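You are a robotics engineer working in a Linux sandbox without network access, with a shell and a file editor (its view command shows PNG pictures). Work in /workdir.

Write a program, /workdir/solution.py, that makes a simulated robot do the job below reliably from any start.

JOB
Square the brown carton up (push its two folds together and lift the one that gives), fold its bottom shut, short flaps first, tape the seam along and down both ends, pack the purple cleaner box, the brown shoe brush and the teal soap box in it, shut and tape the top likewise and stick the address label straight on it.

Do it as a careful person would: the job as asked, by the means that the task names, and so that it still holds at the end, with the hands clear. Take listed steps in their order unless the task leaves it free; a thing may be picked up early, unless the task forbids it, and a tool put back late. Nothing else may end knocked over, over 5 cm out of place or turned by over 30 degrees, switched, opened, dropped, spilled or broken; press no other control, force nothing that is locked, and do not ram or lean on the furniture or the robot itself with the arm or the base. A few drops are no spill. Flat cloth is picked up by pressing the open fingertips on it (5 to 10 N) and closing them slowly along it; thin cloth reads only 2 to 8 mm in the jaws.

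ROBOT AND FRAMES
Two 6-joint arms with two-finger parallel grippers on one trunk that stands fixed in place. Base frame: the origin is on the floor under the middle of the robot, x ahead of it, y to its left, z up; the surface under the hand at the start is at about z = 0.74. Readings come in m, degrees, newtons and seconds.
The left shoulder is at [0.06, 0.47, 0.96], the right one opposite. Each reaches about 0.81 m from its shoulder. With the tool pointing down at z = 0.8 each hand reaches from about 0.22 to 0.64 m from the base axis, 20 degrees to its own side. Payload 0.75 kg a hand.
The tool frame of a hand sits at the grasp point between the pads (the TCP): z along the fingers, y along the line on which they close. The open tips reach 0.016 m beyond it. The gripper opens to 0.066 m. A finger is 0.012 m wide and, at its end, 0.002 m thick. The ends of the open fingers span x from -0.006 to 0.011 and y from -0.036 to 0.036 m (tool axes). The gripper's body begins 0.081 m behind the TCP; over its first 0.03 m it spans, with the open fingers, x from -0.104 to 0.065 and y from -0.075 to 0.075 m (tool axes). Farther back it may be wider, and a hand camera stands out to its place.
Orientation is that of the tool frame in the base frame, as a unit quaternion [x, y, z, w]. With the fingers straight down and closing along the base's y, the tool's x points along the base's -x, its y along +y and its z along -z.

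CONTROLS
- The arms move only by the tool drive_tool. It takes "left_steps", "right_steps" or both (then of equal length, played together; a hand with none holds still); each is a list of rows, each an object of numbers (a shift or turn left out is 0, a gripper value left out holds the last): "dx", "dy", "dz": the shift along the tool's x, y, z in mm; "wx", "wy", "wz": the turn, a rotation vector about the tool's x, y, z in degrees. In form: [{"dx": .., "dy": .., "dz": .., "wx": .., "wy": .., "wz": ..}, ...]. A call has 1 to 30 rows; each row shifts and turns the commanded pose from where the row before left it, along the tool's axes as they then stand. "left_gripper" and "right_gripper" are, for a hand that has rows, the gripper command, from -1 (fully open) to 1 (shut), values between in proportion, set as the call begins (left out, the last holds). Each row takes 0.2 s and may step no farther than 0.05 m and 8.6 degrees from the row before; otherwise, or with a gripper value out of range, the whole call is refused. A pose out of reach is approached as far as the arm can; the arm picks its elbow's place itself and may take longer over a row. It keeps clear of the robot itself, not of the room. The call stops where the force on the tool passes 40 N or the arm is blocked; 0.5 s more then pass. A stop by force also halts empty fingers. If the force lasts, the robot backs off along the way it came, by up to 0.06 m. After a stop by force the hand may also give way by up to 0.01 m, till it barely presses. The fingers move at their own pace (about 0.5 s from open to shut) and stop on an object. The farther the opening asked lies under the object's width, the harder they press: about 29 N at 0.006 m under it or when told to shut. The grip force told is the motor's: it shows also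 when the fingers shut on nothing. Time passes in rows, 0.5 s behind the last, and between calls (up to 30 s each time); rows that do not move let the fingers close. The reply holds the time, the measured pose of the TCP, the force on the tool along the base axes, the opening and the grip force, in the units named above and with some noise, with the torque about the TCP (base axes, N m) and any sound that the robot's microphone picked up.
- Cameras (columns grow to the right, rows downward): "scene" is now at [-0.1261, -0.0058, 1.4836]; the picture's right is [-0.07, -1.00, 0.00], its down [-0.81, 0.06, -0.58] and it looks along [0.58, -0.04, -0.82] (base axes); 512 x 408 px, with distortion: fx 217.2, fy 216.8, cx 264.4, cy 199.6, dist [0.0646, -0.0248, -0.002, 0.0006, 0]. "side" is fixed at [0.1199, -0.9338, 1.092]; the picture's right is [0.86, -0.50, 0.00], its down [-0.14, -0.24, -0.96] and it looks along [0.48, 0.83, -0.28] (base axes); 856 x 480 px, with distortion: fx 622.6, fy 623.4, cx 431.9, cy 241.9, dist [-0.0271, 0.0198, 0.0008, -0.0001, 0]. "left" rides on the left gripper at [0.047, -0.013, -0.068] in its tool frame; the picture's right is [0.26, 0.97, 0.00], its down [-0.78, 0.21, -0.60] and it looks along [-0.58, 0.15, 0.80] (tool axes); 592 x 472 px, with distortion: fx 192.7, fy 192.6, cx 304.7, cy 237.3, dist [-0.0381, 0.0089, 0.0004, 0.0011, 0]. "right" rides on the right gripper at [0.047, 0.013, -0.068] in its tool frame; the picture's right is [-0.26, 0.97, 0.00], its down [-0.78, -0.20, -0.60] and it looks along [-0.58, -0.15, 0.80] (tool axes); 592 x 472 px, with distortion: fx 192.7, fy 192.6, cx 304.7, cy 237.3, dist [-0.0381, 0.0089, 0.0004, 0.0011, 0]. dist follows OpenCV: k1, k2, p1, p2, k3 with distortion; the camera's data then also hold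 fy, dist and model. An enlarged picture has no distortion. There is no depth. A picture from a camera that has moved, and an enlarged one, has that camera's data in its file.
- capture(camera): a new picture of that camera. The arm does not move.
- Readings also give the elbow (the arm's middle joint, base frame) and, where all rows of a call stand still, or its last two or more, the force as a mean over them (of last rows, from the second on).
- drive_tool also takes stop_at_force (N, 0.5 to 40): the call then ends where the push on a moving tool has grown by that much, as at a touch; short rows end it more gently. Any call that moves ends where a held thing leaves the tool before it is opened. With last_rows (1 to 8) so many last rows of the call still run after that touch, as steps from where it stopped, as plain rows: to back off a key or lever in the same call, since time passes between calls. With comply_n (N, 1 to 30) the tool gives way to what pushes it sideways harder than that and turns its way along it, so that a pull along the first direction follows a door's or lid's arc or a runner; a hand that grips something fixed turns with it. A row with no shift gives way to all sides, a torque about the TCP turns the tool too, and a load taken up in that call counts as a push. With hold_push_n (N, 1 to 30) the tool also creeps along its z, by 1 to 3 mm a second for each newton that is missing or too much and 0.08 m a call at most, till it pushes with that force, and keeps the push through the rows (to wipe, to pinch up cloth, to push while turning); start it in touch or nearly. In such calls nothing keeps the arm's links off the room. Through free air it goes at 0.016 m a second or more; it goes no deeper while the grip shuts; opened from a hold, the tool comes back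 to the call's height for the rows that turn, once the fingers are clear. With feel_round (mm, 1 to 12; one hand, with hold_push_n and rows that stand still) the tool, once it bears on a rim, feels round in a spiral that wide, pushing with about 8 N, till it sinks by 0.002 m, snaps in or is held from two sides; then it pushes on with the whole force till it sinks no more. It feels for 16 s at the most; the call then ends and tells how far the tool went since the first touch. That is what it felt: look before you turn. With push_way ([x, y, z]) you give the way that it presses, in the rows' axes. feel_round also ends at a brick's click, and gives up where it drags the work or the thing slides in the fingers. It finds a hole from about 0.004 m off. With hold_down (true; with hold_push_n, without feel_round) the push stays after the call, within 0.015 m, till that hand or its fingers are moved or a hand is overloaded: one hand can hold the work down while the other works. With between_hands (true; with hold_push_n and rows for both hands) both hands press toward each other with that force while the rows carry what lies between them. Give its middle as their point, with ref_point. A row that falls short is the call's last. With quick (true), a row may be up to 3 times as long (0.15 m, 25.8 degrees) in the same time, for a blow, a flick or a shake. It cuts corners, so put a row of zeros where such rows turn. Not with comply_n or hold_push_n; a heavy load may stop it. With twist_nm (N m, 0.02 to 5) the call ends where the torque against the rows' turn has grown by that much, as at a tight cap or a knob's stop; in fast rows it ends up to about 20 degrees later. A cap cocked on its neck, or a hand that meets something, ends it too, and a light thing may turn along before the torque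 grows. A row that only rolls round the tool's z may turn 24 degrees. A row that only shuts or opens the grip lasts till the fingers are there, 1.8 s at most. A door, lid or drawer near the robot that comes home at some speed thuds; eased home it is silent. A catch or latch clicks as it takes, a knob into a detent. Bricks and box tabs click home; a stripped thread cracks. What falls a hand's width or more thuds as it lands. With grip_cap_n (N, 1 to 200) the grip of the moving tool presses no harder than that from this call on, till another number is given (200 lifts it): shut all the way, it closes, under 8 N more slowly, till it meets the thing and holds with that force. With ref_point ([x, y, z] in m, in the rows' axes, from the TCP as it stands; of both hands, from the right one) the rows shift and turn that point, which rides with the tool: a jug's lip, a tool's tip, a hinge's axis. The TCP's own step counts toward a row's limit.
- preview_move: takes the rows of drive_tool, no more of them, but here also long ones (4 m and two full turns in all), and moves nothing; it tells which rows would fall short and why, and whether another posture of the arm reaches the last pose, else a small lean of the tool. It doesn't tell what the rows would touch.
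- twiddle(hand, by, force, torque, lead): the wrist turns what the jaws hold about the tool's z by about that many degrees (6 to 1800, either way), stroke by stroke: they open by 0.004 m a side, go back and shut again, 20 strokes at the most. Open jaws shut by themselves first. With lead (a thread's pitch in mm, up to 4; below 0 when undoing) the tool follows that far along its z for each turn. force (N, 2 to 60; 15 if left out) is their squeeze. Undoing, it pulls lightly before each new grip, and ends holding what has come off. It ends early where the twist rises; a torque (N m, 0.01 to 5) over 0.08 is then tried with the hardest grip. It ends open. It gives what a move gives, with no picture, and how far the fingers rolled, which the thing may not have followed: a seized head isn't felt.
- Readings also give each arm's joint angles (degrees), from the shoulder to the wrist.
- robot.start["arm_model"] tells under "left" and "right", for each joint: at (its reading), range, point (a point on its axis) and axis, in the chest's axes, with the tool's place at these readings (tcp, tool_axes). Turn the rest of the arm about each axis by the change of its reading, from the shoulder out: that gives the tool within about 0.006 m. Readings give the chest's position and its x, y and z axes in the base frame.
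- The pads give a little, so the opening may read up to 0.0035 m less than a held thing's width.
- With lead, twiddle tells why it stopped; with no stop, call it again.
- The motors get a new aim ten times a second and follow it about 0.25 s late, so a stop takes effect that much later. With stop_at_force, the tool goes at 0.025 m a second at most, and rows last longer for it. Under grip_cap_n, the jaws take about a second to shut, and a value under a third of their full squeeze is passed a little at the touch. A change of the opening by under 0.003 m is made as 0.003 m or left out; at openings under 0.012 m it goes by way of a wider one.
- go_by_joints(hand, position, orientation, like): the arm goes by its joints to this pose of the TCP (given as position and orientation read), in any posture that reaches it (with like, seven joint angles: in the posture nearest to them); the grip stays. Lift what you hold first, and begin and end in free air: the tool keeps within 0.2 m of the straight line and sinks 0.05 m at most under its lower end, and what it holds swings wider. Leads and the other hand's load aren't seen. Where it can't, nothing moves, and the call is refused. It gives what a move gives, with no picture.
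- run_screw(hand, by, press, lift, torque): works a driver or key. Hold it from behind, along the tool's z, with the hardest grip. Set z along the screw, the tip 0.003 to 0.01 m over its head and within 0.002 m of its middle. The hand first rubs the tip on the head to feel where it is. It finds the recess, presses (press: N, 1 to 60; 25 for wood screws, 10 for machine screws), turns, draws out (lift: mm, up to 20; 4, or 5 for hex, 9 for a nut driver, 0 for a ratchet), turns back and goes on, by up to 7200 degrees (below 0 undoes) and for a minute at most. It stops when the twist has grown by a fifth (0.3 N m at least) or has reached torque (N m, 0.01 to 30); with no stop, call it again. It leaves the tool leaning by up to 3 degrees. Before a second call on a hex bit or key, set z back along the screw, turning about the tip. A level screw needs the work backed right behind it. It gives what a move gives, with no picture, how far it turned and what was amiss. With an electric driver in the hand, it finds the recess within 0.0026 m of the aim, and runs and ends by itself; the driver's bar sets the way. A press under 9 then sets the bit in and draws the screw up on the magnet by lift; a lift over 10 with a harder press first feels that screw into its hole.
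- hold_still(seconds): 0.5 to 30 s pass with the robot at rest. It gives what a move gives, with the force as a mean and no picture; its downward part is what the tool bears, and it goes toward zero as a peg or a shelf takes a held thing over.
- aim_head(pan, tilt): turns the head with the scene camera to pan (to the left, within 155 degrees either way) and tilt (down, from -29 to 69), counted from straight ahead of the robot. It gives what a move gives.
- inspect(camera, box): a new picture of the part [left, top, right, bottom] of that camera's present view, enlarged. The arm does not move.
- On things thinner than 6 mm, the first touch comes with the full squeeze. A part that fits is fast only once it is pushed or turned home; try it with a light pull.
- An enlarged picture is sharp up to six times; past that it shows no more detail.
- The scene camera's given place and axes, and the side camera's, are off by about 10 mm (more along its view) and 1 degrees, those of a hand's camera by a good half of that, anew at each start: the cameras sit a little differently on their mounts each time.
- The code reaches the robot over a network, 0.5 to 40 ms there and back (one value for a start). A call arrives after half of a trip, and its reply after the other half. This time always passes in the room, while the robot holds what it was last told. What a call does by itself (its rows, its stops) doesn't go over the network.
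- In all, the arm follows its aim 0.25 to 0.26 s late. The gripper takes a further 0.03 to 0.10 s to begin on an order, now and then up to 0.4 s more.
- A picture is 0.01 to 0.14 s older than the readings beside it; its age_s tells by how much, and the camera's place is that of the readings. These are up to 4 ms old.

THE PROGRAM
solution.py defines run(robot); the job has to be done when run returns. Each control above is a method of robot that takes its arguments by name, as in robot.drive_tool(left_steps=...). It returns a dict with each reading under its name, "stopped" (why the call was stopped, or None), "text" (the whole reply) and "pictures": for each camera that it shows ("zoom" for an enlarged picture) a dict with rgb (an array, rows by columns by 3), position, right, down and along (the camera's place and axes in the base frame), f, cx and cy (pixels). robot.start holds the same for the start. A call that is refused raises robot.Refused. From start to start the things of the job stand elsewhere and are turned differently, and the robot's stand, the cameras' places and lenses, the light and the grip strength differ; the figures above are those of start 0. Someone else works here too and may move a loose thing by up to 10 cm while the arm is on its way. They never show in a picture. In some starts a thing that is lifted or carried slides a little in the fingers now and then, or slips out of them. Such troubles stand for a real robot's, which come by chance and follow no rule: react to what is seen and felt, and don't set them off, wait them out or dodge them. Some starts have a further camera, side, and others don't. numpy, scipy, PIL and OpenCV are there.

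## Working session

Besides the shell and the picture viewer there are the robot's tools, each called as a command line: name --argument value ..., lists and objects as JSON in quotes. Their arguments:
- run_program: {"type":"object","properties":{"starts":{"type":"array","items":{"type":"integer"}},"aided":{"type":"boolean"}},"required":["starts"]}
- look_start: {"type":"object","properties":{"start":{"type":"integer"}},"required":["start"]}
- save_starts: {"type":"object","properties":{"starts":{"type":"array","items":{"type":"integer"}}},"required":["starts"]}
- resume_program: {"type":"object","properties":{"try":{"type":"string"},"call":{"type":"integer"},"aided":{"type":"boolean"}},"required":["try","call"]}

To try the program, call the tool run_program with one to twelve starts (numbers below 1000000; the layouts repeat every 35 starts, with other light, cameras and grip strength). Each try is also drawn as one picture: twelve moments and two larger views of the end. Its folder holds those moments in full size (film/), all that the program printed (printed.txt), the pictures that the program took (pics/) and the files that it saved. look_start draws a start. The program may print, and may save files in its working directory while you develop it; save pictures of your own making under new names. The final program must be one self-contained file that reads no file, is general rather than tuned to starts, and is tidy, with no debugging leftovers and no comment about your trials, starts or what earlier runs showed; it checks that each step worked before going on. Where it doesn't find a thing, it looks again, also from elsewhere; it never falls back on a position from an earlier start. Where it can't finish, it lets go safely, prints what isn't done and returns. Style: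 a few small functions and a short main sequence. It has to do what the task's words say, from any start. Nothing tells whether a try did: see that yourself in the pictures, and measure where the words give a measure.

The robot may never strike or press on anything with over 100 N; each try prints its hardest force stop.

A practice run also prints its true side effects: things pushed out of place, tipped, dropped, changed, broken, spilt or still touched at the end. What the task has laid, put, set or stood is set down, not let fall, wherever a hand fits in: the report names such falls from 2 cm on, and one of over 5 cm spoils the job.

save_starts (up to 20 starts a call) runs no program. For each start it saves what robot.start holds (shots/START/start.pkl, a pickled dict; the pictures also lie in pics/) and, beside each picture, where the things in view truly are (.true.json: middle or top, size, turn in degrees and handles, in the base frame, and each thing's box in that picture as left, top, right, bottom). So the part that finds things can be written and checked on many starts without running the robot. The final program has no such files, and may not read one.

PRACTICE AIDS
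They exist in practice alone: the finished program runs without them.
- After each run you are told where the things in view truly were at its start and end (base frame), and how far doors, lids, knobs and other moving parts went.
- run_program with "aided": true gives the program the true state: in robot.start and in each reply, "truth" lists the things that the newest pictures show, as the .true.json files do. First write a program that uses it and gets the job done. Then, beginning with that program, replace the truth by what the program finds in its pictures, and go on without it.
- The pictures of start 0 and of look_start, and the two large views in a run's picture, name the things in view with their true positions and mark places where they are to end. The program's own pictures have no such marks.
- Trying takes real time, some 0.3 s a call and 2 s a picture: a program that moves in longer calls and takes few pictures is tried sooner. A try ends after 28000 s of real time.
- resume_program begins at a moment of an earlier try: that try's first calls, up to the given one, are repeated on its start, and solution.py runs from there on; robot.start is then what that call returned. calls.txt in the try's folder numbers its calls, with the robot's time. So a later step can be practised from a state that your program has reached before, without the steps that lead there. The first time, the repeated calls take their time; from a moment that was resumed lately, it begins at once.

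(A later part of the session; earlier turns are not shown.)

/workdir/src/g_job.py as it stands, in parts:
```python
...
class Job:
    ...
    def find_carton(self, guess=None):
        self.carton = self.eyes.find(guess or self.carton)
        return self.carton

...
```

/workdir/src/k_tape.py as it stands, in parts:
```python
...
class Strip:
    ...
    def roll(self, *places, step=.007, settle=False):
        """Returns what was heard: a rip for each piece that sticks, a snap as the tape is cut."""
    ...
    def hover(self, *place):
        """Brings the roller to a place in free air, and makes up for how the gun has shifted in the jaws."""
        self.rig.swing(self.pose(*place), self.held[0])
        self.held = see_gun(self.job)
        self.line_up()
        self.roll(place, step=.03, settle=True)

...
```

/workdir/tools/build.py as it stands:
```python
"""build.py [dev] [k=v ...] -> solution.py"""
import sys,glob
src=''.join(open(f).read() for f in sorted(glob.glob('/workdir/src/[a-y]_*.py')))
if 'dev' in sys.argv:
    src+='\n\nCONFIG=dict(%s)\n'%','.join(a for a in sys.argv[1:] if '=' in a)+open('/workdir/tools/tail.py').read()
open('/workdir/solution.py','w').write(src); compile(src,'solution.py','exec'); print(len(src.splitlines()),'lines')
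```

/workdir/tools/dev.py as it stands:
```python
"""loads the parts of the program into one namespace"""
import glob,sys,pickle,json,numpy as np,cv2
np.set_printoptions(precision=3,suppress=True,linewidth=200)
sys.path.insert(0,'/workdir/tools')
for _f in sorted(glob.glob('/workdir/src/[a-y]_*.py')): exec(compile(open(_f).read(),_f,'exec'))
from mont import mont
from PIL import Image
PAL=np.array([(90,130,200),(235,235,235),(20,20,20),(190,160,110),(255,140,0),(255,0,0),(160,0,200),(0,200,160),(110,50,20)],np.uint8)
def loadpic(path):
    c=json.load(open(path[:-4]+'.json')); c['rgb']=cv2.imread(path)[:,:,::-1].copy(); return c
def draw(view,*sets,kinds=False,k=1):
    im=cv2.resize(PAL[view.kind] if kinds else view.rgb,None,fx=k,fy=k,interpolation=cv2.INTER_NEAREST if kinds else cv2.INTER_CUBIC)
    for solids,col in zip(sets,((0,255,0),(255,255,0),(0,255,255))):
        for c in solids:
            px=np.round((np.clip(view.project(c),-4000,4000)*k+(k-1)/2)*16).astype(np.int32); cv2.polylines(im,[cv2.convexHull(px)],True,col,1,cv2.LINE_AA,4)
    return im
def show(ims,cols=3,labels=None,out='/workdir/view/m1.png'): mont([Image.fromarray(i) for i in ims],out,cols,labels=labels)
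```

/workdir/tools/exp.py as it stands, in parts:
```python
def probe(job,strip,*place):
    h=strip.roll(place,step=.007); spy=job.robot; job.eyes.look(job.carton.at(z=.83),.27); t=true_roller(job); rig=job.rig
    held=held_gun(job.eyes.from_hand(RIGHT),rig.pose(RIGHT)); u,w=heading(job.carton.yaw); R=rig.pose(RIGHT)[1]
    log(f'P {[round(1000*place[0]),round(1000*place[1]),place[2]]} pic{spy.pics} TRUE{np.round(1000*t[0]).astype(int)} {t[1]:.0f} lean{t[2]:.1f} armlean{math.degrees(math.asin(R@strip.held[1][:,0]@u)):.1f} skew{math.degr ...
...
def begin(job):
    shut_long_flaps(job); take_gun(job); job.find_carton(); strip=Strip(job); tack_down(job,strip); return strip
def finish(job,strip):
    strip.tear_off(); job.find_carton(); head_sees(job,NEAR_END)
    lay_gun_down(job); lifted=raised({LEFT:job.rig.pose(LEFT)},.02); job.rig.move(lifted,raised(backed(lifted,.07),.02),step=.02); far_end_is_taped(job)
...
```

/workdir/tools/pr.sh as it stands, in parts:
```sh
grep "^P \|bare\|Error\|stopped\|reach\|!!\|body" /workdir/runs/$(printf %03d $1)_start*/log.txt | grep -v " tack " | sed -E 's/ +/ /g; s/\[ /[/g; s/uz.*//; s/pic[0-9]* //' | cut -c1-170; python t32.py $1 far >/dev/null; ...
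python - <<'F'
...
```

View /workdir/view/m1.png

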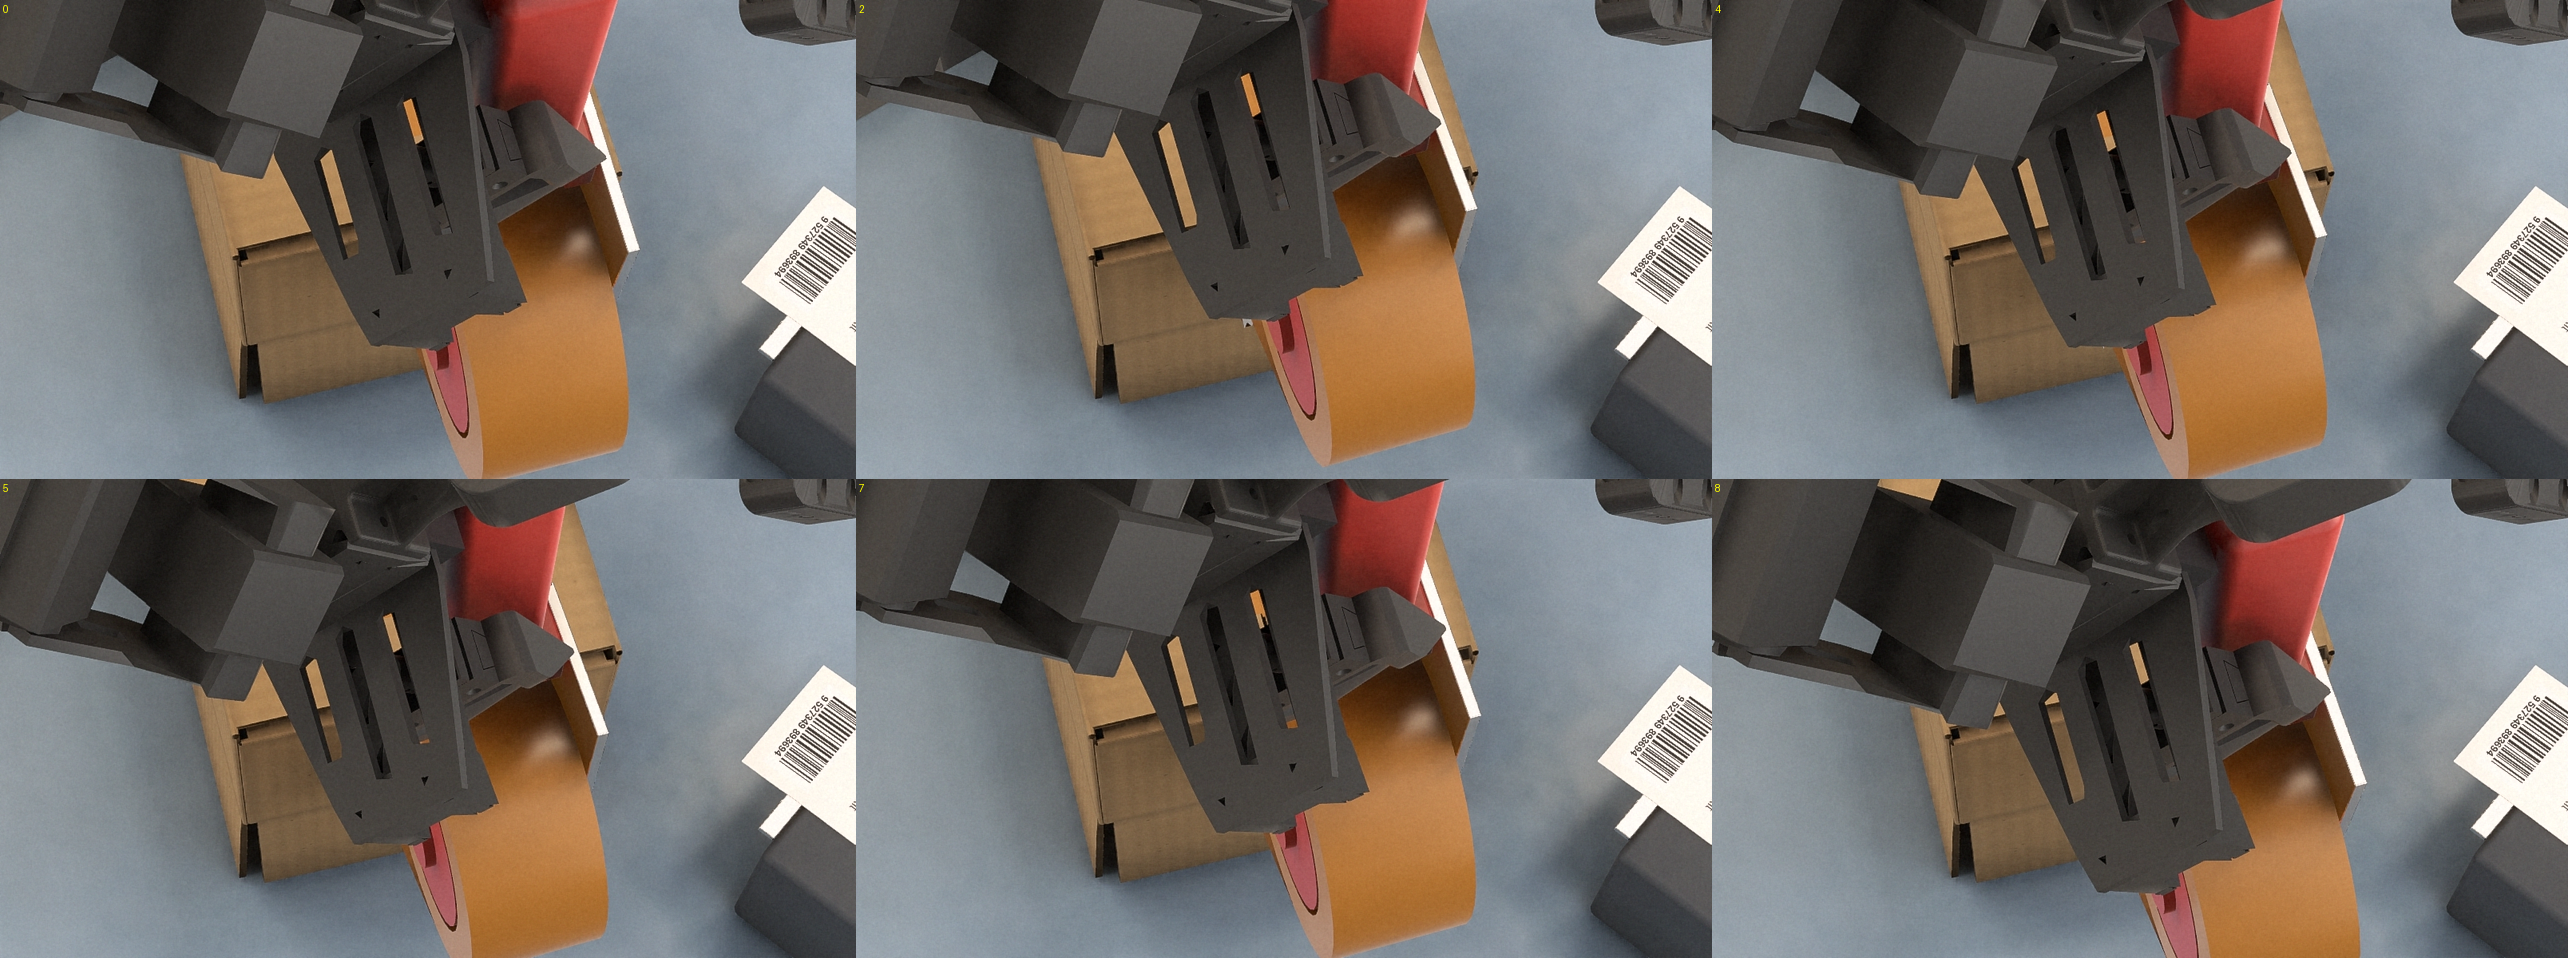

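```bash
cd /workdir; for r in 087 088; do grep "^P " runs/${r}_start20/log.txt | sed -E 's/ +/ /g; s/\[ /[/g; s/ c\[.*//; s/pic[0-9]* //' | cut -c1-150; echo; done; grep -n "def true_roller" -A14 tools/tail.py; grep -n "ROLLER\|GUN_GRIP\|HANDLE\|^ROLL\|HUB\|GUN_HEIGHT" src/d_things.py src/e_eyes.py
```

```text
P [135, -40, -8] TRUE[133 4 -43] 1 lean-8.9 armlean-8.2 skew1 sag48 w22.0 F-17 T-0.25 []
P [129, -40, -8] TRUE[127 6 -45] 0 lean-9.4 armlean-8.3 skew1 sag49 w22.0 F22 T0.14 []
P [123, -40, -8] TRUE[125 8 -46] 1 lean-8.5 armlean-8.0 skew0 sag49 w21.7 F21 T0.10 []
P [117, -40, -8] TRUE[126 4 -46] 1 lean-7.0 armlean-7.7 skew-0 sag49 w21.7 F22 T-0.01 []
P [111, -40, -8] TRUE[127 5 -47] 1 lean-5.2 armlean-7.3 skew-1 sag49 w22.0 F21 T-0.15 []
P [105, -40, -8] TRUE[125 2 -49] 1 lean-4.5 armlean-6.7 skew-3 sag49 w22.0 F23 T-0.24 []
P [99, -40, -8] TRUE[126 2 -50] 1 lean-2.6 armlean-6.4 skew-4 sag48 w22.4 F21 T-0.25 []
P [93, -40, -8] TRUE[125 1 -52] 1 lean-1.2 armlean-6.4 skew-6 sag50 w22.7 F21 T-0.27 []
P [87, -40, -8] TRUE[125 1 -52] 1 lean0.7 armlean-6.3 skew-9 sag51 w23.4 F20 T-0.35 []
P [87, -34, -8] TRUE[125 -1 -49] 0 lean0.9 armlean-6.2 skew-9 sag51 w23.4 F5 T-0.84 []
P [87, -28, -8] TRUE[127 -1 -43] 0 lean1.5 armlean-6.3 skew-10 sag52 w23.4 F3 T-0.71 []
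P [87, -22, -8] TRUE[127 -1 -37] 0 lean1.5 armlean-6.2 skew-9 sag52 w23.4 F3 T-0.71 []
P [87, -16, -8] TRUE[127 2 -31] 1 lean1.9 armlean-6.2 skew-10 sag52 w23.4 F-10 T-0.73 ['rip']
P [87, -10, -8] TRUE[126 1 -24] 1 lean1.3 armlean-6.3 skew-10 sag52 w23.4 F-12 T-0.73 []
P [87, -4, -8] TRUE[126 1 -19] 1 lean1.3 armlean-6.2 skew-10 sag52 w23.4 F-11 T-0.74 []
P [87, 2, -8] TRUE[126 1 -12] 1 lean1.3 armlean-6.4 skew-10 sag52 w23.4 F-13 T-0.66 []
P [87, 8, -8] TRUE[127 -1 -6] 0 lean1.5 armlean-6.4 skew-10 sag52 w23.4 F-12 T-0.68 []
P [87, 14, -8] TRUE[125 0 1] 0 lean1.5 armlean-6.7 skew-10 sag52 w23.4 F-12 T-0.64 []
P [-134, -7, 70] TRUE[-127 2 -6] 2 lean69.1 armlean69.9 skew1 sag47 w21.7 F-2 T0.54 []
P [-128, -7, 70] TRUE[-127 4 -11] 2 lean67.8 armlean69.5 skew3 sag46 w22.0 F-13 T0.39 []
P [-122, -7, 70] TRUE[-125 -5 -18] -1 lean66.0 armlean69.3 skew5 sag44 w22.4 F-15 T0.40 []
P [-116, -7, 70] TRUE[-126 -9 -27] -2 lean62.8 armlean69.2 skew8 sag45 w23.1 F-15 T0.51 []
P [-110, -7, 70] TRUE[-126 -12 -30] -2 lean61.7 armlean68.7 skew9 sag41 w23.4 F-17 T0.68 ['rip']
P [-104, -7, 70] TRUE[-128 -17 -37] -4 lean58.8 armlean68.5 skew11 sag41 w24.5 F-16 T0.75 []
P [-98, -7, 70] TRUE[-131 -26 -44] -6 lean55.8 armlean68.2 skew13 sag39 w25.5 F-15 T0.97 ['rip']
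P [-98, -13, 70] TRUE[-131 -28 -50] -7 lean55.5 armlean68.6 skew14 sag39 w25.9 F-8 T0.88 []
P [-98, -19, 70] TRUE[-131 -28 -55] -7 lean55.5 armlean68.7 skew14 sag39 w25.9 F-8 T0.76 []
P [-98, -25, 70] TRUE[-131 -31 -61] -8 lean55.5 armlean68.7 skew14 sag37 w25.9 F-8 T0.79 []
P [-98, -31, 70] TRUE[-131 -31 -67] -8 lean55.5 armlean68.8 skew14 sag39 w25.9 F-7 T0.78 []
P [-98, -37, 70] TRUE[-131 -31 -73] -8 lean55.5 armlean68.8 skew14 sag39 w25.9 F-8 T0.72 []

P [90, -40, -8] TRUE[126 3 -47] 2 lean0.4 armlean-5.9 skew-9 sag49 w23.1 F22 T-0.74 ['rip']
P [83, -20, -10] TRUE[126 -3 -30] 0 lean0.2 armlean-7.5 skew-10 sag49 w23.4 F-10 T-0.95 ['rip']
P [76, 0, -12] TRUE[127 -6 -13] -1 lean0.5 armlean-9.2 skew-12 sag49 w24.5 F-12 T-1.21 []
P [69, 20, -14] TRUE[65 0 21] 1 lean-16.0 armlean-14.4 skew-1 sag50 w22.0 F-16 T-0.21 []
P [69, 35, -14] TRUE[67 0 35] 1 lean-15.4 armlean-14.0 skew-1 sag50 w21.7 F-16 T-0.09 []
P [-128, -18, 76] TRUE[-129 6 -12] 3 lean75.5 armlean76.3 skew5 sag46 w22.0 F2 T0.62 []
P [-106, -18, 80] TRUE[-131 -36 -30] -9 lean72.2 armlean79.0 skew9 sag33 w23.1 F-9 T0.91 ['rip']
P [-103, -2, 80] TRUE[-131 -40 -25] -10 lean69.2 armlean78.7 skew12 sag30 w24.5 F-15 T0.74 []
P [-100, 14, 80] TRUE[-133 -47 -18] -12 lean66.4 armlean78.9 skew14 sag30 w25.5 F-9 T0.74 []
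P [-97, 30, 80] TRUE[-124 -51 5] -13 lean66.9 armlean79.9 skew14 sag28 w25.2 F-1 T0.49 []
P [-97, 45, 80] TRUE[-122 -53 21] -14 lean66.8 armlean80.2 skew13 sag26 w24.8 F-0 T0.33 []
P [-100, 60, 76] TRUE[-125 -55 39] -14 lean63.2 armlean76.2 skew13 sag27 w24.8 F-1 T0.13 []

74:def true_roller(job):
75-    spy=job.robot; box=job.carton; T=spy.T; k=T.get('red tape gun'); c=cpose(T)
76-    if not(k and c and 'handles' in k): return None
77-    yaw=wrap(math.degrees(math.atan2(c[1][1,0],c[1][0,0]))+45,180)-45; ut,wt=heading(yaw); a=unit(vec(*k['centre'])-k['handles'][0])
78-    n=unit(np.cross(-wt,a)); ang=math.atan2(.0175,.0936); a2=a*math.cos(ang)-n*math.sin(ang); b2=np.cross(-wt,a2)
79-    r=k['centre']+a2*ROLLER[0]+b2*ROLLER[1]-c[0]-UP*.048
80-    return vec(r@ut,r@wt,r[2]),math.degrees(math.asin(a2@wt)),math.degrees(math.asin(a2@ut))
81-_line=Strip.line_up; LINES=[]
82-def dev_line(self):
83-    job=self.job; before=self.held; _line(self); spy=job.robot; box=job.carton; u,w=heading(box.yaw); B=np.array([u,w,UP]); p,R=job.rig.pose(RIGHT); t=true_roller(job)
84-    f=lambda h:f"{np.round(1000*B@(p+R@h[0]-box.at(z=box.top))).astype(int)} {math.degrees(math.asin(R@h[1][:,0]@w)):.0f}"
85-    log(f'     line pic{spy.pics} {f(before)} > {f(self.held)}',t and f"TRUE{np.round(1000*t[0]).astype(int)} {t[1]:.0f} lean{t[2]:.0f}")
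86-    LINES.append((spy.pics,job.eyes.fix,job.eyes.whole.white,(p,R),before,vars(box),t)); pickle.dump(LINES,open('lines.pkl','wb'))
87-Strip.line_up=dev_line
88-_taped=taped; TAPED=[]
src/d_things.py:133:GUN_HEIGHT = .029                           # of its middle plane, as it lies on its side
src/d_things.py:134:ROLLER = vec(.1415, -.0505, 0)              # gun axes: x to the nose, y to the roll's side, z out of the roll
src/d_things.py:135:GUN_GRIP = vec(-.044, -.0176, -.005)
src/d_things.py:136:HANDLE = cuboid((-.151, -.025), (-.0262, -.0102), (-.014, .018))
src/d_things.py:137:ROLL = cylinder(.037, .007, .053, (-.023, .025))
src/d_things.py:138:HUB = cylinder(.037, .007, .0365, (.026,))
src/d_things.py:139:NOSE = cylinder(*ROLLER[:2], .0125, (-.023, .025))
src/d_things.py:150:        return [self.place(part + UP * GUN_HEIGHT) for part in (HANDLE, ROLL)]
src/d_things.py:153:        handle = np.vstack(np.linspace(HANDLE[:4], HANDLE[4:], 12))
src/d_things.py:154:        return self.place(np.vstack([handle, ROLL, NOSE]) + UP * GUN_HEIGHT)
src/e_eyes.py:131:    return vec(*shift) - axes @ GUN_GRIP, axes
src/e_eyes.py:145:        return view.score(red, parts(values, HANDLE, HUB)) + .3 * view.score(whole, parts(values, ROLL))
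src/e_eyes.py:150:    return p + R @ ROLLER, R
src/e_eyes.py:164:        solids = [(solid - ROLLER) @ R.T + p + view.axes[:, 1] * x[2] for solid in (HANDLE, ROLL, HUB, BAND)]
```

```bash
cd /workdir; cat src/d_things.py | sed -n '/^class Gun/,/^def hand_clear/p'; sed -n '/^def gun_in_tool/,$p' src/e_eyes.py; cat src/g_job.py
```

```text
class Gun(Thing):
    colours: tuple = (TAPE, RED)
    name: str = "tape gun"
    yaws = range(-180, 180, 12)

    def solids(self):
        return [self.place(part + UP * GUN_HEIGHT) for part in (HANDLE, ROLL)]

    def points(self):
        handle = np.vstack(np.linspace(HANDLE[:4], HANDLE[4:], 12))
        return self.place(np.vstack([handle, ROLL, NOSE]) + UP * GUN_HEIGHT)


@dataclass(frozen=True)
class Label(Thing):
    size: tuple = (.09, .06, .075)          # its height is that at which it lies
    colours: tuple = (PALE,)
    name: str = "label"
    yaws = range(-50, 51, 10)
    background = (MAT, CARD, DARK)

    def solids(self):
        return [super().solids()[0][1::2]]

    def with_feeder(self):
        """Points all over the label and the feeder that it sticks out of."""
        feeder = Thing(*self.at(.038)[:2], self.yaw, (.118, .12, .075))
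        return np.vstack([self.points(), feeder.points()])


@dataclass(frozen=True)
class Brush(Thing):
    def solids(self):
        """Only its wooden back shows clearly."""
        return [self.place(cuboid((-.05, .05), (-.0175, .0175), (0, .018)))]


CLEANER = Thing(.4, .15, 0, (.135, .042, .042), (PURPLE,), "cleaner box")
BRUSH = Brush(.4, .15, 0, (.104, .04, .033), (WOOD,), "shoe brush")
SOAP = Thing(.4, .15, 0, (.07, .045, .028), (TEAL,), "soap box")


def hand_clearance(pose, width, points):
def gun_in_tool(sag, skew, *shift):
    """The gun's pose in the tool's frame, once it has sagged about the jaws' axis and slewed between them."""
    axes = rot_y(-sag) @ rot_x(180) @ rot_z(-skew)
    return vec(*shift) - axes @ GUN_GRIP, axes


def held_gun(view, pose):
    """The place of the roller and the gun's axes in the tool's frame, as the hand's camera shows them."""
    reddish = (view.hue[..., 0] > .2) & (view.hue.sum(2) > .17) & (view.light > .06)
    red = np.where(reddish, 1, -1).astype(np.float32)
    whole = np.maximum(red, view.votes((TAPE,), (MAT, PALE)))

    def parts(values, *solids):
        p, R = gun_in_tool(*values)
        return [(solid @ R.T + p) @ pose[1].T + pose[0] for solid in solids]

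    def score(values):
        return view.score(red, parts(values, HANDLE, HUB)) + .3 * view.score(whole, parts(values, ROLL))

    rough = sorted(itertools.product(range(-15, 66, 5), (-5, 3, 11), (-.01, .005, .02), (0,), (.006,)), key=score)
    best = max((climb(score, start, (2, 2, .003, .001, .002)) for start in rough[-4:]), key=score)
    p, R = gun_in_tool(*best)
    return p + R @ ROLLER, R


def lined_up(view, pose, held):
    """The held gun, shifted and swung sideways till it matches the head camera's picture."""
    roller, axes = pose[0] + pose[1] @ held[0], pose[1] @ held[1]
    seen = np.where(view.kind == DARK, 0, np.clip((view.hue[..., 0] - .26) / .05, -1, 1)).astype(np.float32)
    area = (.01 * view.scale(roller)) ** 2

    def gun(x):
        return roller + axes[:, 2] * x[0], axes @ rot_y(x[1])

    def score(x):
        p, R = gun(x)
        solids = [(solid - ROLLER) @ R.T + p + view.axes[:, 1] * x[2] for solid in (HANDLE, ROLL, HUB, BAND)]
        return view.score(seen, solids) / area - (x[2] / .005) ** 2

    p, R = gun(climb(score, (0, 0, 0), (.006, 2, .004), 4))
    return pose[1].T @ (p - pose[0]), pose[1].T @ R


# ------------------------------------------------------------------ the table and what stands on it

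STRIP = ("far end", "seam", "near end")


class Job:
    """The robot, and what is known of the things."""

    def __init__(self, robot):
        self.robot, self.rig = robot, Rig(robot)
        self.eyes = Eyes(self.rig)
        self.edge = self.clutter = self.label = self.gun = self.gun_place = self.carton = None
        self.goods = {}                     # those that still lie on the table
        self.lifted = None                  # the name of the last one that was taken for packing
        self.bare = set(STRIP)              # what is still to be taped on the upper side
        self.passes = 0                     # how often the gun has gone over that side
        self.roller_error = 0.0             # how much lower the gun's roller is than the arm makes out
        self.put_back = None                # how to be rid of what the hands hold

    def find_carton(self, guess=None):
        self.carton = self.eyes.find(guess or self.carton)
        return self.carton

    def approach(self, thing, hover, **how):
        """Brings the hands to hover(thing) and returns the thing as seen then; follows it if it was moved."""
        for _ in range(4):
            self.rig.swing(hover(thing), **how)
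            before, thing = thing, self.eyes.find(thing)
            if thing.is_at(before, .012, 8):
                return thing
        raise Failed(f"the {thing.name} does not stay put")

    def obstacles(self, but):
        """Points on everything on the table but this thing."""
        carton = self.carton.flat() if isinstance(self.carton, Sleeve) else self.carton
        things = [thing for thing in (carton, *self.goods.values()) if thing.name != but.name]
        return np.vstack([self.clutter, self.label.with_feeder(), *(thing.points() for thing in things)])


def front_edge(view):
    """The x at which the table begins: there the mat begins, and is brighter than its own front face."""
    xs = np.arange(.17, .42, .003)
    grid = cuboid(xs, np.arange(-.44, .06, .02), (TABLE,))
    on_mat, light = (view.sample(image, grid).reshape(len(xs), -1) for image in (view.kind == MAT, view.light))
    first = xs[np.argmax(on_mat.mean(1) > .3)]
    level = np.percentile(light, 25, axis=1)
    return xs[2:-2][np.argmax((level[4:] - level[:-4]) * (np.abs(xs[2:-2] - first - .005) < .018))]


def clutter_in(view, edge):
    """Points over those parts of the left side of the table that are not bare."""
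    covered = cv2.morphologyEx(1 - np.isin(view.kind, (MAT, PALE)).astype(np.uint8), cv2.MORPH_OPEN, disc(3))
    grid = cuboid(np.arange(edge + .02, .66, .01), np.arange(.2, .8, .01), (TABLE,))
    return grid[(view.sample(covered, grid) > 0) & np.isin(view.sample(view.kind, grid), (TEAL, DARK, TAPE, RED))]


def survey(job):
    rig, eyes = job.rig, job.eyes
    calibrate_mount(eyes, RIGHT)
    for hand in SIDE:
        rig.jump(hand, REST[hand])
    rig.grip(dict.fromkeys(SIDE, OPEN))
    calibrate_mount(eyes, RIGHT)
    calibrate(rig, eyes)
    rig.swing(REST)
    left, middle, right = (eyes.look(vec(.45, y, TABLE), .44) for y in (.45, .1, -.33))
    job.edge = front_edge(right)
    job.clutter = clutter_in(left, job.edge) + UP * .04
    job.label = eyes.find(searched(middle, Label(.57, .1, 0), .25))
    job.goods = {good.name: eyes.find(searched(middle, good, .3)) for good in (CLEANER, BRUSH, SOAP)}
    job.gun = job.gun_place = eyes.find(searched(right, Gun(.45, -.45, 0), .3))
    job.find_carton(searched(right, Sleeve(.45, -.15, -90), .3))


def squaring_spot(job):
    """Where the flat carton lies well for both hands, clear of the gun."""
    gun = job.gun.points()
    for y in np.arange(-.11, .1, .01):
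        spot = Sleeve(job.edge + .105, y, -90)
        hand = at_fold(spot, RIGHT, 35, .28, -.005)
        if spot.flat().distance(gun) > .025 and hand_clearance(hand, OPEN, gun) > .015:
            break
    return spot


def work_spot(job, legs):
    """Where the carton stands on its top flaps or on its bottom: in reach of both hands, clear of the feeder."""
    obstacles = np.vstack([job.obstacles(job.carton), job.gun.points()])
    grip, axes = gun_in_tool(40, 0, 0, 0, .006)

    def margin(box):
        turning = spit(box, box.middle - TABLE, 0, .08) if legs else spit(box, .054, 180, .08)
        left = [turning[LEFT], spit(box, .195, 90, .066)[LEFT], folding(box, 100)[LEFT]]
        left += [on_long_flaps(box)[LEFT]] if legs else [packing_pose(box, good) for good in (CLEANER, SOAP)]
        right = [rolling(box, (grip + axes @ ROLLER, axes), *place) for place in ((.126, -.02, -4), (-.14, .02, 68))]
        gun_lane = Thing(*box.at(.135)[:2], box.yaw, (.1, .08, 0))
        return min(.025, *(spare_reach(LEFT, pose) for pose in left), *(spare_reach(RIGHT, pose) for pose in right),
                   *(hand_clearance(pose, OPEN, obstacles) for pose in turning.values()), box.distance(obstacles) - .005,
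                   legs + min(gun_lane.distance(obstacles), hand_clearance(label_pinch(job.label), .03, box.points())))

    yaws = np.arange(-12, np.interp(job.edge, (.23, .33), (-25, -34)), -4)
    spots = [Box(job.edge + .108, y, yaw, legs=legs) for y in np.arange(-.11, .02, .02) for yaw in yaws]
    return max(spots, key=lambda box: margin(box) - abs(box.yaw + 20) * 2e-4 - abs(box.y + .05 + .03 * legs) * .02)
```

```bash
cd /workdir; cat tools/st_far.py; cat tools/t32.py; sed -n 1,73p tools/tail.py; sed -n 88,200p tools/tail.py
```

```text
import sys,glob,re
for d in sorted(glob.glob(f'/workdir/runs/{int(sys.argv[1]):03d}_*'),key=lambda x:int(x.split('start')[1])):
    L=open(d+'/log.txt').read().split('\n'); out=[];cur=None;sag=None
    for i,l in enumerate(L):
        m=re.search(r'sag(-?\d+)',l)
        if m: sag=m[1]
        m=re.search(r'far_end:(\d) +d(\d+)',l)
        if m and int(m[2])>2 and m[1] in '345':
            t=re.search(r'TRUE\[ *(-?\d+) +(-?\d+) +(-?\d+)\] (-?\d+) lean(-?\d+)',L[i+1])
            s=f"({t[1]},{t[2]},{t[3]} l{t[5]})" if t else '?'
            s+='R'*l.count('rip')
            if m[1]=='3': cur=[f'sag{sag}',s]; out.append(cur)
            elif cur is not None: cur.append(s)
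        if ' far ' in l: out.append([l.split()[-1]])
    print(d.split('start')[1],' | '.join(' '.join(c) for c in out))
"""t32.py RUN far|near : rectified end walls, 2 px/mm, lines every 10 mm"""
from dev import *
import re
num=lambda f:int(f.split('/')[-1].split('_')[0])
ims=[];lab=[]; kind=sys.argv[2]; only=eval(sys.argv[3]) if len(sys.argv)>3 else None
for d in sorted(glob.glob(f'/workdir/runs/{int(sys.argv[1]):03d}_*')):
    s=int(d.split('start')[1])
    if only and s not in only: continue
    try: T=pickle.load(open(d+'/taped.pkl','rb'))
    except Exception: continue
    pass
    R=sorted(glob.glob(d+'/pics/*right.png')); Z=sorted(glob.glob(d+'/pics/*zoom.png'),key=num); k=0; R=sorted(R,key=num); J=[json.load(open(f[:-4]+'.json')) for f in R]
    for hand,pic,o,ax,white,b,places,res in T:
        if len(places)!=2 or hand!=(kind=='far'): continue
        k=next(i for i in range(k+1,len(J)) if np.linalg.norm(J[i]['position']-o)<.035 and ax[:,2]@J[i]['along']>.98) if hand else 0
        v=View(loadpic(R[k] if hand else Z[pic]),white); v.origin,v.axes=o,ax; box=Box(**b)
        A,H=np.meshgrid(np.arange(-.04,.04,.0005),np.arange(.01,-.095,-.0005)); u,w=heading(box.yaw)
        P=box.at(places[0][0],0,box.top)+A[...,None]*w+H[...,None]*UP; px=v.project(P).astype(np.float32)
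        im=cv2.remap(v.rgb,px[...,0],px[...,1],cv2.INTER_LINEAR); im=np.clip(im*(110/im.mean()),0,255).astype(np.uint8)
        for y in range(20,210,20): im[y,:12]=255; im[y,-12:]=255
        ims.append(im); lab.append(f"{s} {'B' if box.legs else 'T'} "+''.join('.#'[int(x)] for x in res))
show(ims,8,lab); print(len(ims))
# ---- development only: logging, truth, resuming
import sys,pickle,glob,time,traceback,os
np.set_printoptions(precision=3,suppress=True,linewidth=200)
LOG=open('log.txt','a'); DATA=open('data.pkl','ab')
def log(*a): print(*a,file=LOG,flush=True)
def caller(skip=('move','swing','follow','play','grip','take','touch','wait','jump','roll','approach','call','f','find','look','views','from_hand','dev_find','<lambda>','see_gun','find_carton','<genexpr>','<dictcomp>','dev_gun','hover','line_up','dev_line')):
    f=sys._getframe(1); out=[]
    while f and len(out)<1:
        if f.f_code.co_name not in skip and f.f_code.co_name!='caller': out.append(f'{f.f_code.co_name}:{f.f_lineno-f.f_code.co_firstlineno}')
        f=f.f_back
    return out[0]
def cpose(T):
    th=[t['now'] if 'left' in n or 'right' in n else 180-t['now'] for n,t in T.items() if n.endswith(' wall')]; th=th[0] if th else 90
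    e=vec(cos(th),0,sin(th)); n=vec(-sin(th),0,cos(th)); V=vec(0,1,0)
    mid={'front':-.075*e-vec(0,0,.002),'back':.075*e+vec(0,0,.002),'left':vec(-.11,0,0)+.002*n,'right':vec(.11,0,0)-.002*n}; P=[];Q=[]
    for k,m in mid.items():
        w=T.get('brown carton' if k=='front' else f'brown carton {k} wall')
        if w: P.append(m); Q.append(w['centre'])
        for f,s in(('top',1),('bottom',-1)):
            t=T.get(f'brown carton {k} {f} flap')
            if t: P.append(m+V*s*(.046 if k in('front','back') else .042)); Q.append(t['pivot'])
    if len(P)<3: return None
    P,Q=np.array(P),np.array(Q); R=Rotation.align_vectors(Q-Q.mean(0),P-P.mean(0))[0].as_matrix(); return Q.mean(0)-R@P.mean(0),R,th
def carton_text(T):
    c=cpose(T)
    if not c: return '-'
    c,M,th=c; yaw=wrap(math.degrees(math.atan2(M[1,0],M[0,0]))+45,180)-45
    return f"c{c} yaw{yaw:.1f} uz{M[2,0]:.2f} vz{M[2,1]:.2f} th{th:.0f} "+' '.join(f"{n[13]}{n.split()[3][0]}{t['now']:.0f}" for n,t in sorted(T.items()) if n.endswith(' flap') and abs(t['now'])>4)
NAMES={'cleaner box':'purple cleaner box','shoe brush':'brown shoe brush','soap box':'teal soap box','label':'address label'}
class Spy:
    def __init__(s,robot): s.r=robot; s.start=robot.start; s.Refused=robot.Refused; s.n=0; s.T={}; s.job=None; s.last=robot.start; s.pics=-1; s.hp=0; s.t0=time.time()
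    def call(s,name,**k):
        try: r=getattr(s.r,name)(**k)
        except s.Refused as e: log('   REFUSED',name,caller(),e); raise
        s.n+=1; s.last=r if 'time_s' in r else s.last; s.pics+=name=='inspect'; s.hp+=name=='capture'
        if name in('capture','inspect') and 'truth' in r: s.T={t['name']:t for t in r['truth']}
        return r
    def __getattr__(s,name):
        def f(**k):
            r=s.call(name,**k)
            if name in('drive_tool','go_by_joints','hold_still') and s.job:
                rig=s.job.rig; rig.reply=r; who=caller(); hands=[h for h in SIDE if k.get(h+'_steps') or k.get('hand')==h]
                n=len(k.get(hands[0]+'_steps',[])) if hands else 0
                for h in hands: a=rig.arms[h]; pickle.dump((s.n,who,h,name,n,a.joints-a.offset,a.way,a.bias,inverse(h,a.command,a.reading(r)),a.reading(r),r[h+'_contact_force'],r[h+'_ft_torque'],r['stopped']),DATA); DATA.flush()
                heard=re.findall(r'heard[^\n]*',r['text'])
                log(f"{s.n:4d} {r['time_s']:6.1f} {who:20s} {name[0]}{n:<2d}",*[f"{h[0].upper()}{np.round(1000*(rig.pose(h)[0]-rig.goal(h)[0])).astype(int)} w{1000*rig.width(h):.0f} F{np.linalg.norm(r[h+'_contact_force']):.0f}" for h in hands],*heard,*re.findall(r'out of reach[^\n]*',r['text']),re.sub(r'the force on the tool passed its limit| ?\(the readings.*|; the commanded.*','',r['stopped'] or ''))
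                if CONFIG.get('snap')=='all' and who.split(':')[0] not in('calibrate','survey') or who.split(':')[0] in CONFIG.get('snap','').split():
                    if n>1 and getattr(s.job,'carton',None):
                        s.job.eyes.look(s.job.carton.at(z=.83) if 'good' not in who else rig.pose(LEFT)[0],.27); t=true_roller(s.job) if who.split(':')[0] in('far_end','near_end','tack') else None; log(f'        pic{s.pics}',carton_text(s.T)) if not t else log(f'     roller pic{s.pics} TRUE{np.round(1000*t[0]).astype(int)} {t[1]:.0f} lean{t[2]:.0f}',*re.findall(r'[fb][bt]\d+',carton_text(s.T)))
                        if CONFIG.get('side') and 'side' in s.start['pictures']: s.call('capture',camera='side')
            return r
        return f
_find=Eyes.find
def dev_find(self,guess,reach=.3):
    spy=self.robot; t0=time.process_time()
    try: t=_find(self,guess,reach)
    except Failed: log(f'     FIND FAILED pic{spy.pics}',guess,'|',carton_text(spy.T)); raise
    finally: FINDS.append((spy.pics,guess,locals().get('t'),self.fix,self.whole.white)); pickle.dump([(p,*[None if x is None else (type(x).__name__,vars(x)) for x in(g,f)],a,b) for p,g,f,a,b in FINDS],open('finds.pkl','wb'))
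    T=spy.T; txt=f"({t.x:.3f} {t.y:.3f} {t.yaw:.0f})"+''.join(f' {k}{getattr(t,k):.0f}' for k in t.loose)
    if t.name=='carton':
        c=cpose(T)
        if c: txt+=f" err{np.round(1000*((t.centre() if isinstance(t,Sleeve) else t.at(z=t.middle))-c[0])).astype(int)} | "+carton_text(T)
    else:
        k=T.get(NAMES.get(t.name)) or next((v for n,v in T.items() if t.name=='tape gun' and 'gun' in n and 'centre' in v),None)
        if k: txt+=f" err{np.round(1000*(t.at()-k['centre'])[:2]).astype(int)} {wrap(t.yaw-k['yaw']-90*(t.name=='label'),180):.0f} z{k['centre'][2]:.3f} tilt{k['tilt']}"
    log(f'     find pic{spy.pics} {caller()} {t.name}',txt,f'{time.process_time()-t0:.1f}s'); return t
FINDS=[]; Eyes.find=dev_find
_see=see_gun
def dev_gun(job):
    roller,axes=_see(job); p,R=job.rig.pose(RIGHT); k=next((v for n,v in job.robot.T.items() if 'gun' in n and 'centre' in v),None)
    log(f'     gun cap{job.robot.hp} sag{math.degrees(math.asin(axes[2,0])):.0f} skew{math.degrees(math.asin(axes[1,0])):.0f} roller{roller}',np.round(1000*(p+R@(roller-axes@ROLLER)-k['centre'])).astype(int) if k else '')
    return roller,axes
see_gun=dev_gun
_taped=taped; TAPED=[]
def taped(view,box,places):
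    b=_taped(view,box,places); spy=SPY[0]; hand=view.size[0]>550
    log(f'     bare pic{spy.pics if not hand else "cap%d"%spy.hp}',{id(SEAM):'seam',id(NEAR_END):'near',id(FAR_END):'far'}.get(id(places),'tack'),''.join('.#'[int(k)] for k in b))
    TAPED.append((hand,spy.pics,view.origin,view.axes,view.white,vars(box),places,b)); pickle.dump(TAPED,open('taped.pkl','wb')); return b
SPY=[]
def log_gun(job):
    spy=job.robot; job.eyes.look(vec(.45,-.2,TABLE),.6); k=spy.T.get('red tape gun')
    if not k and 'side' in spy.start['pictures']: spy.call('capture',camera='side'); k=spy.T.get('red tape gun')
    log(f'     GUN pic{spy.pics}',k and {a:b for a,b in k.items() if a in('centre','yaw','tilt','handles','size')},carton_text(spy.T))
_letgo=let_go
def let_go(job):
    slipped=job.put_back and not job.rig.holds(); _letgo(job)
    if slipped: log_gun(job)
_inside=shows_inside
def shows_inside(job,good):
    box=job.carton; _fh=job.eyes.from_hand; view=_fh(LEFT); job.eyes.from_hand=lambda h:view; r=_inside(job,good); del job.eyes.from_hand
    m=view.outline(Thing(box.x,box.y,box.yaw,(.22,.15,.04)).solids())
    log(f'     inside cap{job.robot.hp} {good.name} {r}',*[f"{g.name[:2]}{(cv2.morphologyEx(np.isin(view.kind,g.colours).astype(np.uint8),cv2.MORPH_OPEN,disc(2))*m).sum()/max(1,view.outline(in_carton(box,g).solids()).sum()):.2f}" for g in(CLEANER,BRUSH,SOAP)]); return r
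def pack_state(o):
    if isinstance(o,Thing): return ('T',type(o).__name__,dict(vars(o)))
    if isinstance(o,dict): return {k:pack_state(v) for k,v in o.items()}
    return o
def unpack_state(o):
    if isinstance(o,tuple) and len(o)==3 and isinstance(o[0],str) and o[0]=='T': return globals()[o[1]](**o[2])
    if isinstance(o,dict): return {k:unpack_state(v) for k,v in o.items()}
    return o
_print=print
def print(*a,**k):
    _print(*([str(a[0])[:90]] if 'file' not in k else a),**k)
    if 'file' not in k: log('!!',str(a[0])[:90])
TRIES=CONFIG.get('tries',2); _attempt=attempt; STATES=[]
def checkpoint(job,number,name):
        spy=job.robot; spy.job=job; log(f"== {number} {name} after call {spy.n} t={spy.last['time_s']} real {time.time()-spy.t0:.0f}")
        STATES.append(dict(number=number,n=spy.n,pics=spy.pics,t=spy.last['time_s'],pos=spy.last['left_position']+spy.last['right_position'],job=pack_state({k:v for k,v in vars(job).items() if k not in('robot','rig','eyes','put_back')}),
                           arms={h:dict(vars(x)) for h,x in job.rig.arms.items()},eyes=(job.eyes.fix,job.eyes.mount,dict(vars(job.eyes.whole)) if not STATES else None)))
        pickle.dump(STATES,open('states.pkl','wb'))
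def attempt(job,step,*a):
    spy=job.robot; number=next((i for i,s in enumerate(STEPS) if s[1:]==(step,*a)),None)
    if number is not None:
        checkpoint(job,number,step.__name__)
        if number==1: log('fix',job.eyes.fix*vec(1e3,1e3,1e3,1,1,1),*[x.offset for x in job.rig.arms.values()],job.eyes.mount[RIGHT][0],'edge',job.edge)
        if number>CONFIG.get('to',99): raise GaveUp
    return _attempt(job,step,*a)
_run=run
if os.path.exists('/workdir/tools/exp.py') and CONFIG.get('exp'): exec(open('/workdir/tools/exp.py').read())
def run(robot):
    spy=Spy(robot); s=robot.start; SPY.append(spy)
    try:
        if s['time_s']==0: return globals()[CONFIG['exp']](Job(spy)) if CONFIG.get('exp') else _run(spy)
        pos=s['left_position']+s['right_position']
        S=[(np.abs(np.subtract(x['pos'],pos)).max()+abs(x['t']-s['time_s'])*1e-4,f,x,X[0]) for f in glob.glob(f"/workdir/runs/{CONFIG.get('src',0):03d}_*/states.pkl") for X in [pickle.load(open(f,'rb'))] for x in X]
        d,f,x,first=min(S,key=lambda k:k[0]); log('state from',f,x['number'],d); spy.n=x['n']
        job=Job.__new__(Job); job.robot=spy; job.rig=Rig(spy); job.put_back=job.lifted=None; job.bare=set(STRIP); job.passes=0; job.roller_error=0.; vars(job).update(unpack_state(x['job'])); job.gun_place=getattr(job,'gun_place',job.gun)
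        for h,a in job.rig.arms.items(): vars(a).update(x['arms'][h])
        e=job.eyes=Eyes.__new__(Eyes); e.rig,e.robot,e.fix,e.mount=job.rig,spy,*x['eyes'][:2]; e.whole=View.__new__(View); vars(e.whole).update(first['eyes'][2])
        spy.job=job
        if CONFIG.get('exp'): return globals()[CONFIG['exp']](job)
        for number,(_,step,*a) in enumerate(STEPS):
            if number>=x['number']: attempt(job,step,*a)
        let_go(job)
    except GaveUp: pass
    except Exception: log(traceback.format_exc()); _print(traceback.format_exc()[-600:])
    finally:
        if spy.job and spy.job.carton: spy.job.eyes.look(spy.job.carton.at(z=.83),.2); log('END',spy.n,spy.last['time_s'],carton_text(spy.T)); log(*[f"\n    {n}: { {k:v for k,v in t.items() if k not in('box','name')} }" for n,t in spy.T.items() if 'now' not in t])
```

```bash
cd /workdir/tools; python st_far.py 86 | cut -c1-200 | head -60
```

```text
19 sag37 (149,-16,56 l-0) (145,-4,-33 l-6) (118,9,29 l1)RR | ## | sag42 (140,-14,57 l-1) (144,7,-32 l-6) (123,14,34 l2)RR | ##
20 sag43 (143,-2,55 l4) (147,5,-33 l-5) (119,3,30 l1)R | sag48 (156,-7,52 l7) (153,3,-35 l-3) (135,8,22 l4)R | .. | end | sag49 (162,-182,37 l-35) | sag49 (146,-5,49 l8) (145,7,-26 l-4) (125,2,26 l2)R
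21 sag43 (146,-14,52 l9) (149,4,-34 l-4) (122,5,29 l2)RR | ## | sag13 (136,-6,59 l-3) (135,4,-32 l-6) (108,8,35 l-1)RR | ##
22 sag42 (146,-10,52 l8) (152,6,-32 l-4) (126,19,28 l3)R | sag41 (150,-3,48 l7) (148,12,-35 l-5) (131,1,31 l3)R | ## | sag32 (144,-16,55 l-3) (142,1,-33 l-6) (116,15,32 l-0)RR | ##
23 sag45 (140,-10,54 l12) (148,4,-36 l-4) (118,12,25 l1)RR | ## | sag44 (140,-12,59 l2) (149,6,-39 l-3) (122,15,21 l2)RRR | ##
24 sag46 (158,-14,61 l20) (146,7,-33 l4) (117,6,28 l8)R | sag42 (153,-4,53 l15) (146,5,-28 l2) (120,12,31 l7)R | ## | ## | ## | sag46 (147,-8,59 l18) (152,12,-41 l8) (124,11,27 l12) | sag48 (153,-1,47
25 sag48 (145,-14,57 l7) (151,3,-36 l-3) (120,10,29 l1)RR | ## | sag17 (135,-4,55 l-3) (138,3,-30 l-6) (109,2,28 l-0)RR | ##
26 sag9 (142,-15,56 l-2) (146,10,-32 l-4) (121,15,28 l1) | sag40 (142,-6,52 l10) (146,3,-34 l-3) (124,19,29 l4)R | ## | sag42 (145,-11,58 l14) (148,1,-38 l2) (119,13,25 l6)RR | ##
27 sag48 (143,-13,59 l6) (147,-5,-39 l-4) (110,1,32 l0)RR | ## | sag46 (143,-15,56 l-1) (142,-1,-30 l-4) (109,8,30 l-0)RR | ##
28 degrees) | sag43 (148,-14,49 l18) (144,-2,-35 l1) (117,11,32 l7)RR | ## | sag45 (145,-15,54 l6) (135,-1,-35 l-7) (116,9,31 l0)RR | ##
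29 sag10 (142,-5,57 l-2) (144,8,-34 l-5) (116,11,32 l1)RR | ## | sag38 (140,-12,57 l-2) (141,-1,-34 l-5) (110,2,34 l-1)RR | ##
30 sag46 (140,-18,58 l3) (144,-2,-33 l-4) (115,9,28 l1)RR | ## | sag18 (141,-8,56 l-1) (141,3,-33 l-5) (115,7,28 l0)RR | ##
```

```bash
cd /workdir/tools; cat >> exp.py <<'F'
def e_c(job):
    strip=begin(job)
    strip.hover(.15,.06,0); strip.roll((.147,-.008,-4),step=.035,settle=True)
    for a,l in ((.11,-6),(.095,-8),(.085,-10),(.075,-12),(.065,-14)): probe(job,strip,a,-.006,l)
    for z in (-.01,-.014,-.018,-.022,-.018,-.014,-.01,-.006,-.002,.002,.006,.01): probe(job,strip,.065,z,-14)
    strip.roll((.116,.035,0)); job.find_carton()
    finish(job,strip)
F
python build.py dev src=86 'exp="e_c"'
```

```text
2096 lines
```

resume_program --try "086_start20" --call 170 --aided true

```text
start 20: the program ran to its end; ended at 392 s after 121 calls; force stops 0; side effects: none; picture: runs/090_start20/film.png
truly, at the start (base frame, m): purple cleaner box middle [0.33, -0.074, 0.761], turned 64.0 degrees; brown carton inside top [0.462, -0.174, 0.818], turned -96.0 degrees; brown shoe brush middle [0.341, 0.095, 0.756], turned -93.0 degrees; teal soap box middle [0.453, 0.012, 0.754], turned 104.0 degrees; address label middle [0.554, 0.046, 0.815], turned -73.0 degrees; brown carton left bottom flap middle [0.426, -0.135, 0.748], turned to 0.0 degrees (shut 90.0, open 0.0); brown carton front bottom flap middle [0.418, -0.169, 0.742], turned to 0.0 degrees (shut 90.0, open 0.0); label feeder middle [0.59, 0.057, 0.777], turned -73.0 degrees; brown carton back bottom flap middle [0.402, -0.318, 0.751], turned to 0.0 degrees (shut 90.0, open 0.0); brown carton left wall middle [0.505, -0.144, 0.748], turned to 2.0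 degrees (shut 90.0, open 0.0); brown carton back wall middle [0.485, -0.327, 0.751], turned to 178.0 degrees (shut 90.0, open 0.0); brown carton left top flap middle [0.585, -0.152, 0.748], turned to 0.0 degrees (shut 90.0, open 0.0); brown carton front top flap middle [0.585, -0.188, 0.742], turned to 0.0 degrees (shut 90.0, open 0.0); brown carton back top flap middle [0.568, -0.337, 0.751], turned to 0.0 degrees (shut 90.0, open 0.0); folded teal t-shirt middle [0.428, 0.413, 0.771], turned -89.0 degrees; folded teal t-shirt middle [0.431, 0.417, 0.75], turned -91.0 degrees
truly, at the end (base frame, m): brown carton middle [0.321, -0.154, 0.861], turned -19.0 degrees; purple cleaner box middle [0.401, 0.593, 0.761], turned -180.0 degrees; brown carton inside top [0.346, -0.082, 0.901], turned -19.0 degrees; brown shoe brush middle [0.485, 0.266, 0.756], turned 2.0 degrees; teal soap box middle [0.561, 0.597, 0.754], turned 91.0 degrees; address label middle [0.554, 0.046, 0.815], turned -73.0 degrees; brown carton back bottom flap middle [0.357, -0.044, 0.906], turned to 91.0 degrees (shut 90.0, open 0.0); brown carton back wall middle [0.37, -0.008, 0.861], turned to 89.4 degrees (shut 90.0, open 0.0); brown carton right bottom flap middle [0.415, -0.106, 0.897], turned to 98.7 degrees (shut 90.0, open 0.0); brown carton right wall middle [0.451, -0.118, 0.861], turned to 90.6 degrees (shut 90.0, open 0.0); brown carton left bottom flap middle [0.275, -0.056, 0.895], turned to 102.1 degrees (shut 90.0, open 0.0); brown carton front bottom flap middle [0.334, -0.118, 0.907], turned to 89.7 degrees (shut 90.0, open 0.0); brown carton left wall middle [0.24, -0.044, 0.861], turned to 90.6 degrees (shut 90.0, open 0.0); brown carton back top flap middle [0.37, -0.009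, 0.778], turned to 1.5 degrees (shut 90.0, open 0.0); brown carton right top flap middle [0.451, -0.118, 0.782], turned to -0.0 degrees (shut 90.0, open 0.0); brown carton left top flap middle [0.24, -0.044, 0.782], turned to -0.0 degrees (shut 90.0, open 0.0)
truly, parts that move: brown carton left bottom flap turns from 90 (shut) to 0 (open) degrees: 0 at the start, 0 to 102.6 on the way, 102.1 at the end; brown carton front bottom flap turns from 90 (shut) to 0 (open) degrees: 0 at the start, -0.6 to 90.7 on the way, 89.7 at the end; brown carton back bottom flap turns from 90 (shut) to 0 (open) degrees: 0 at the start, -0.4 to 91 on the way, 91 at the end; brown carton left wall turns from 90 (shut) to 0 (open) degrees: 2 at the start, 2 to 90.8 on the way, 90.6 at the end; brown carton back wall turns from 90 (shut) to 0 (open) degrees: 178 at the start, 89.2 to 178 on the way, 89.4 at the end; brown carton left top flap turns from 90 (shut) to 0 (open) degrees: 0 at the start, 0 to 0 on the way, -0 at the end; brown carton front top flap turns from 90 (shut) to 0 (open) degrees: 0 at the start, -1.1 to 1.3 on the way, -1.1 at the end; brown carton back top flap turns from 90 (shut) to 0 (open) degrees: 0 at the start, -0.1 to 5.3 on the way, 1.5 at the end
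```

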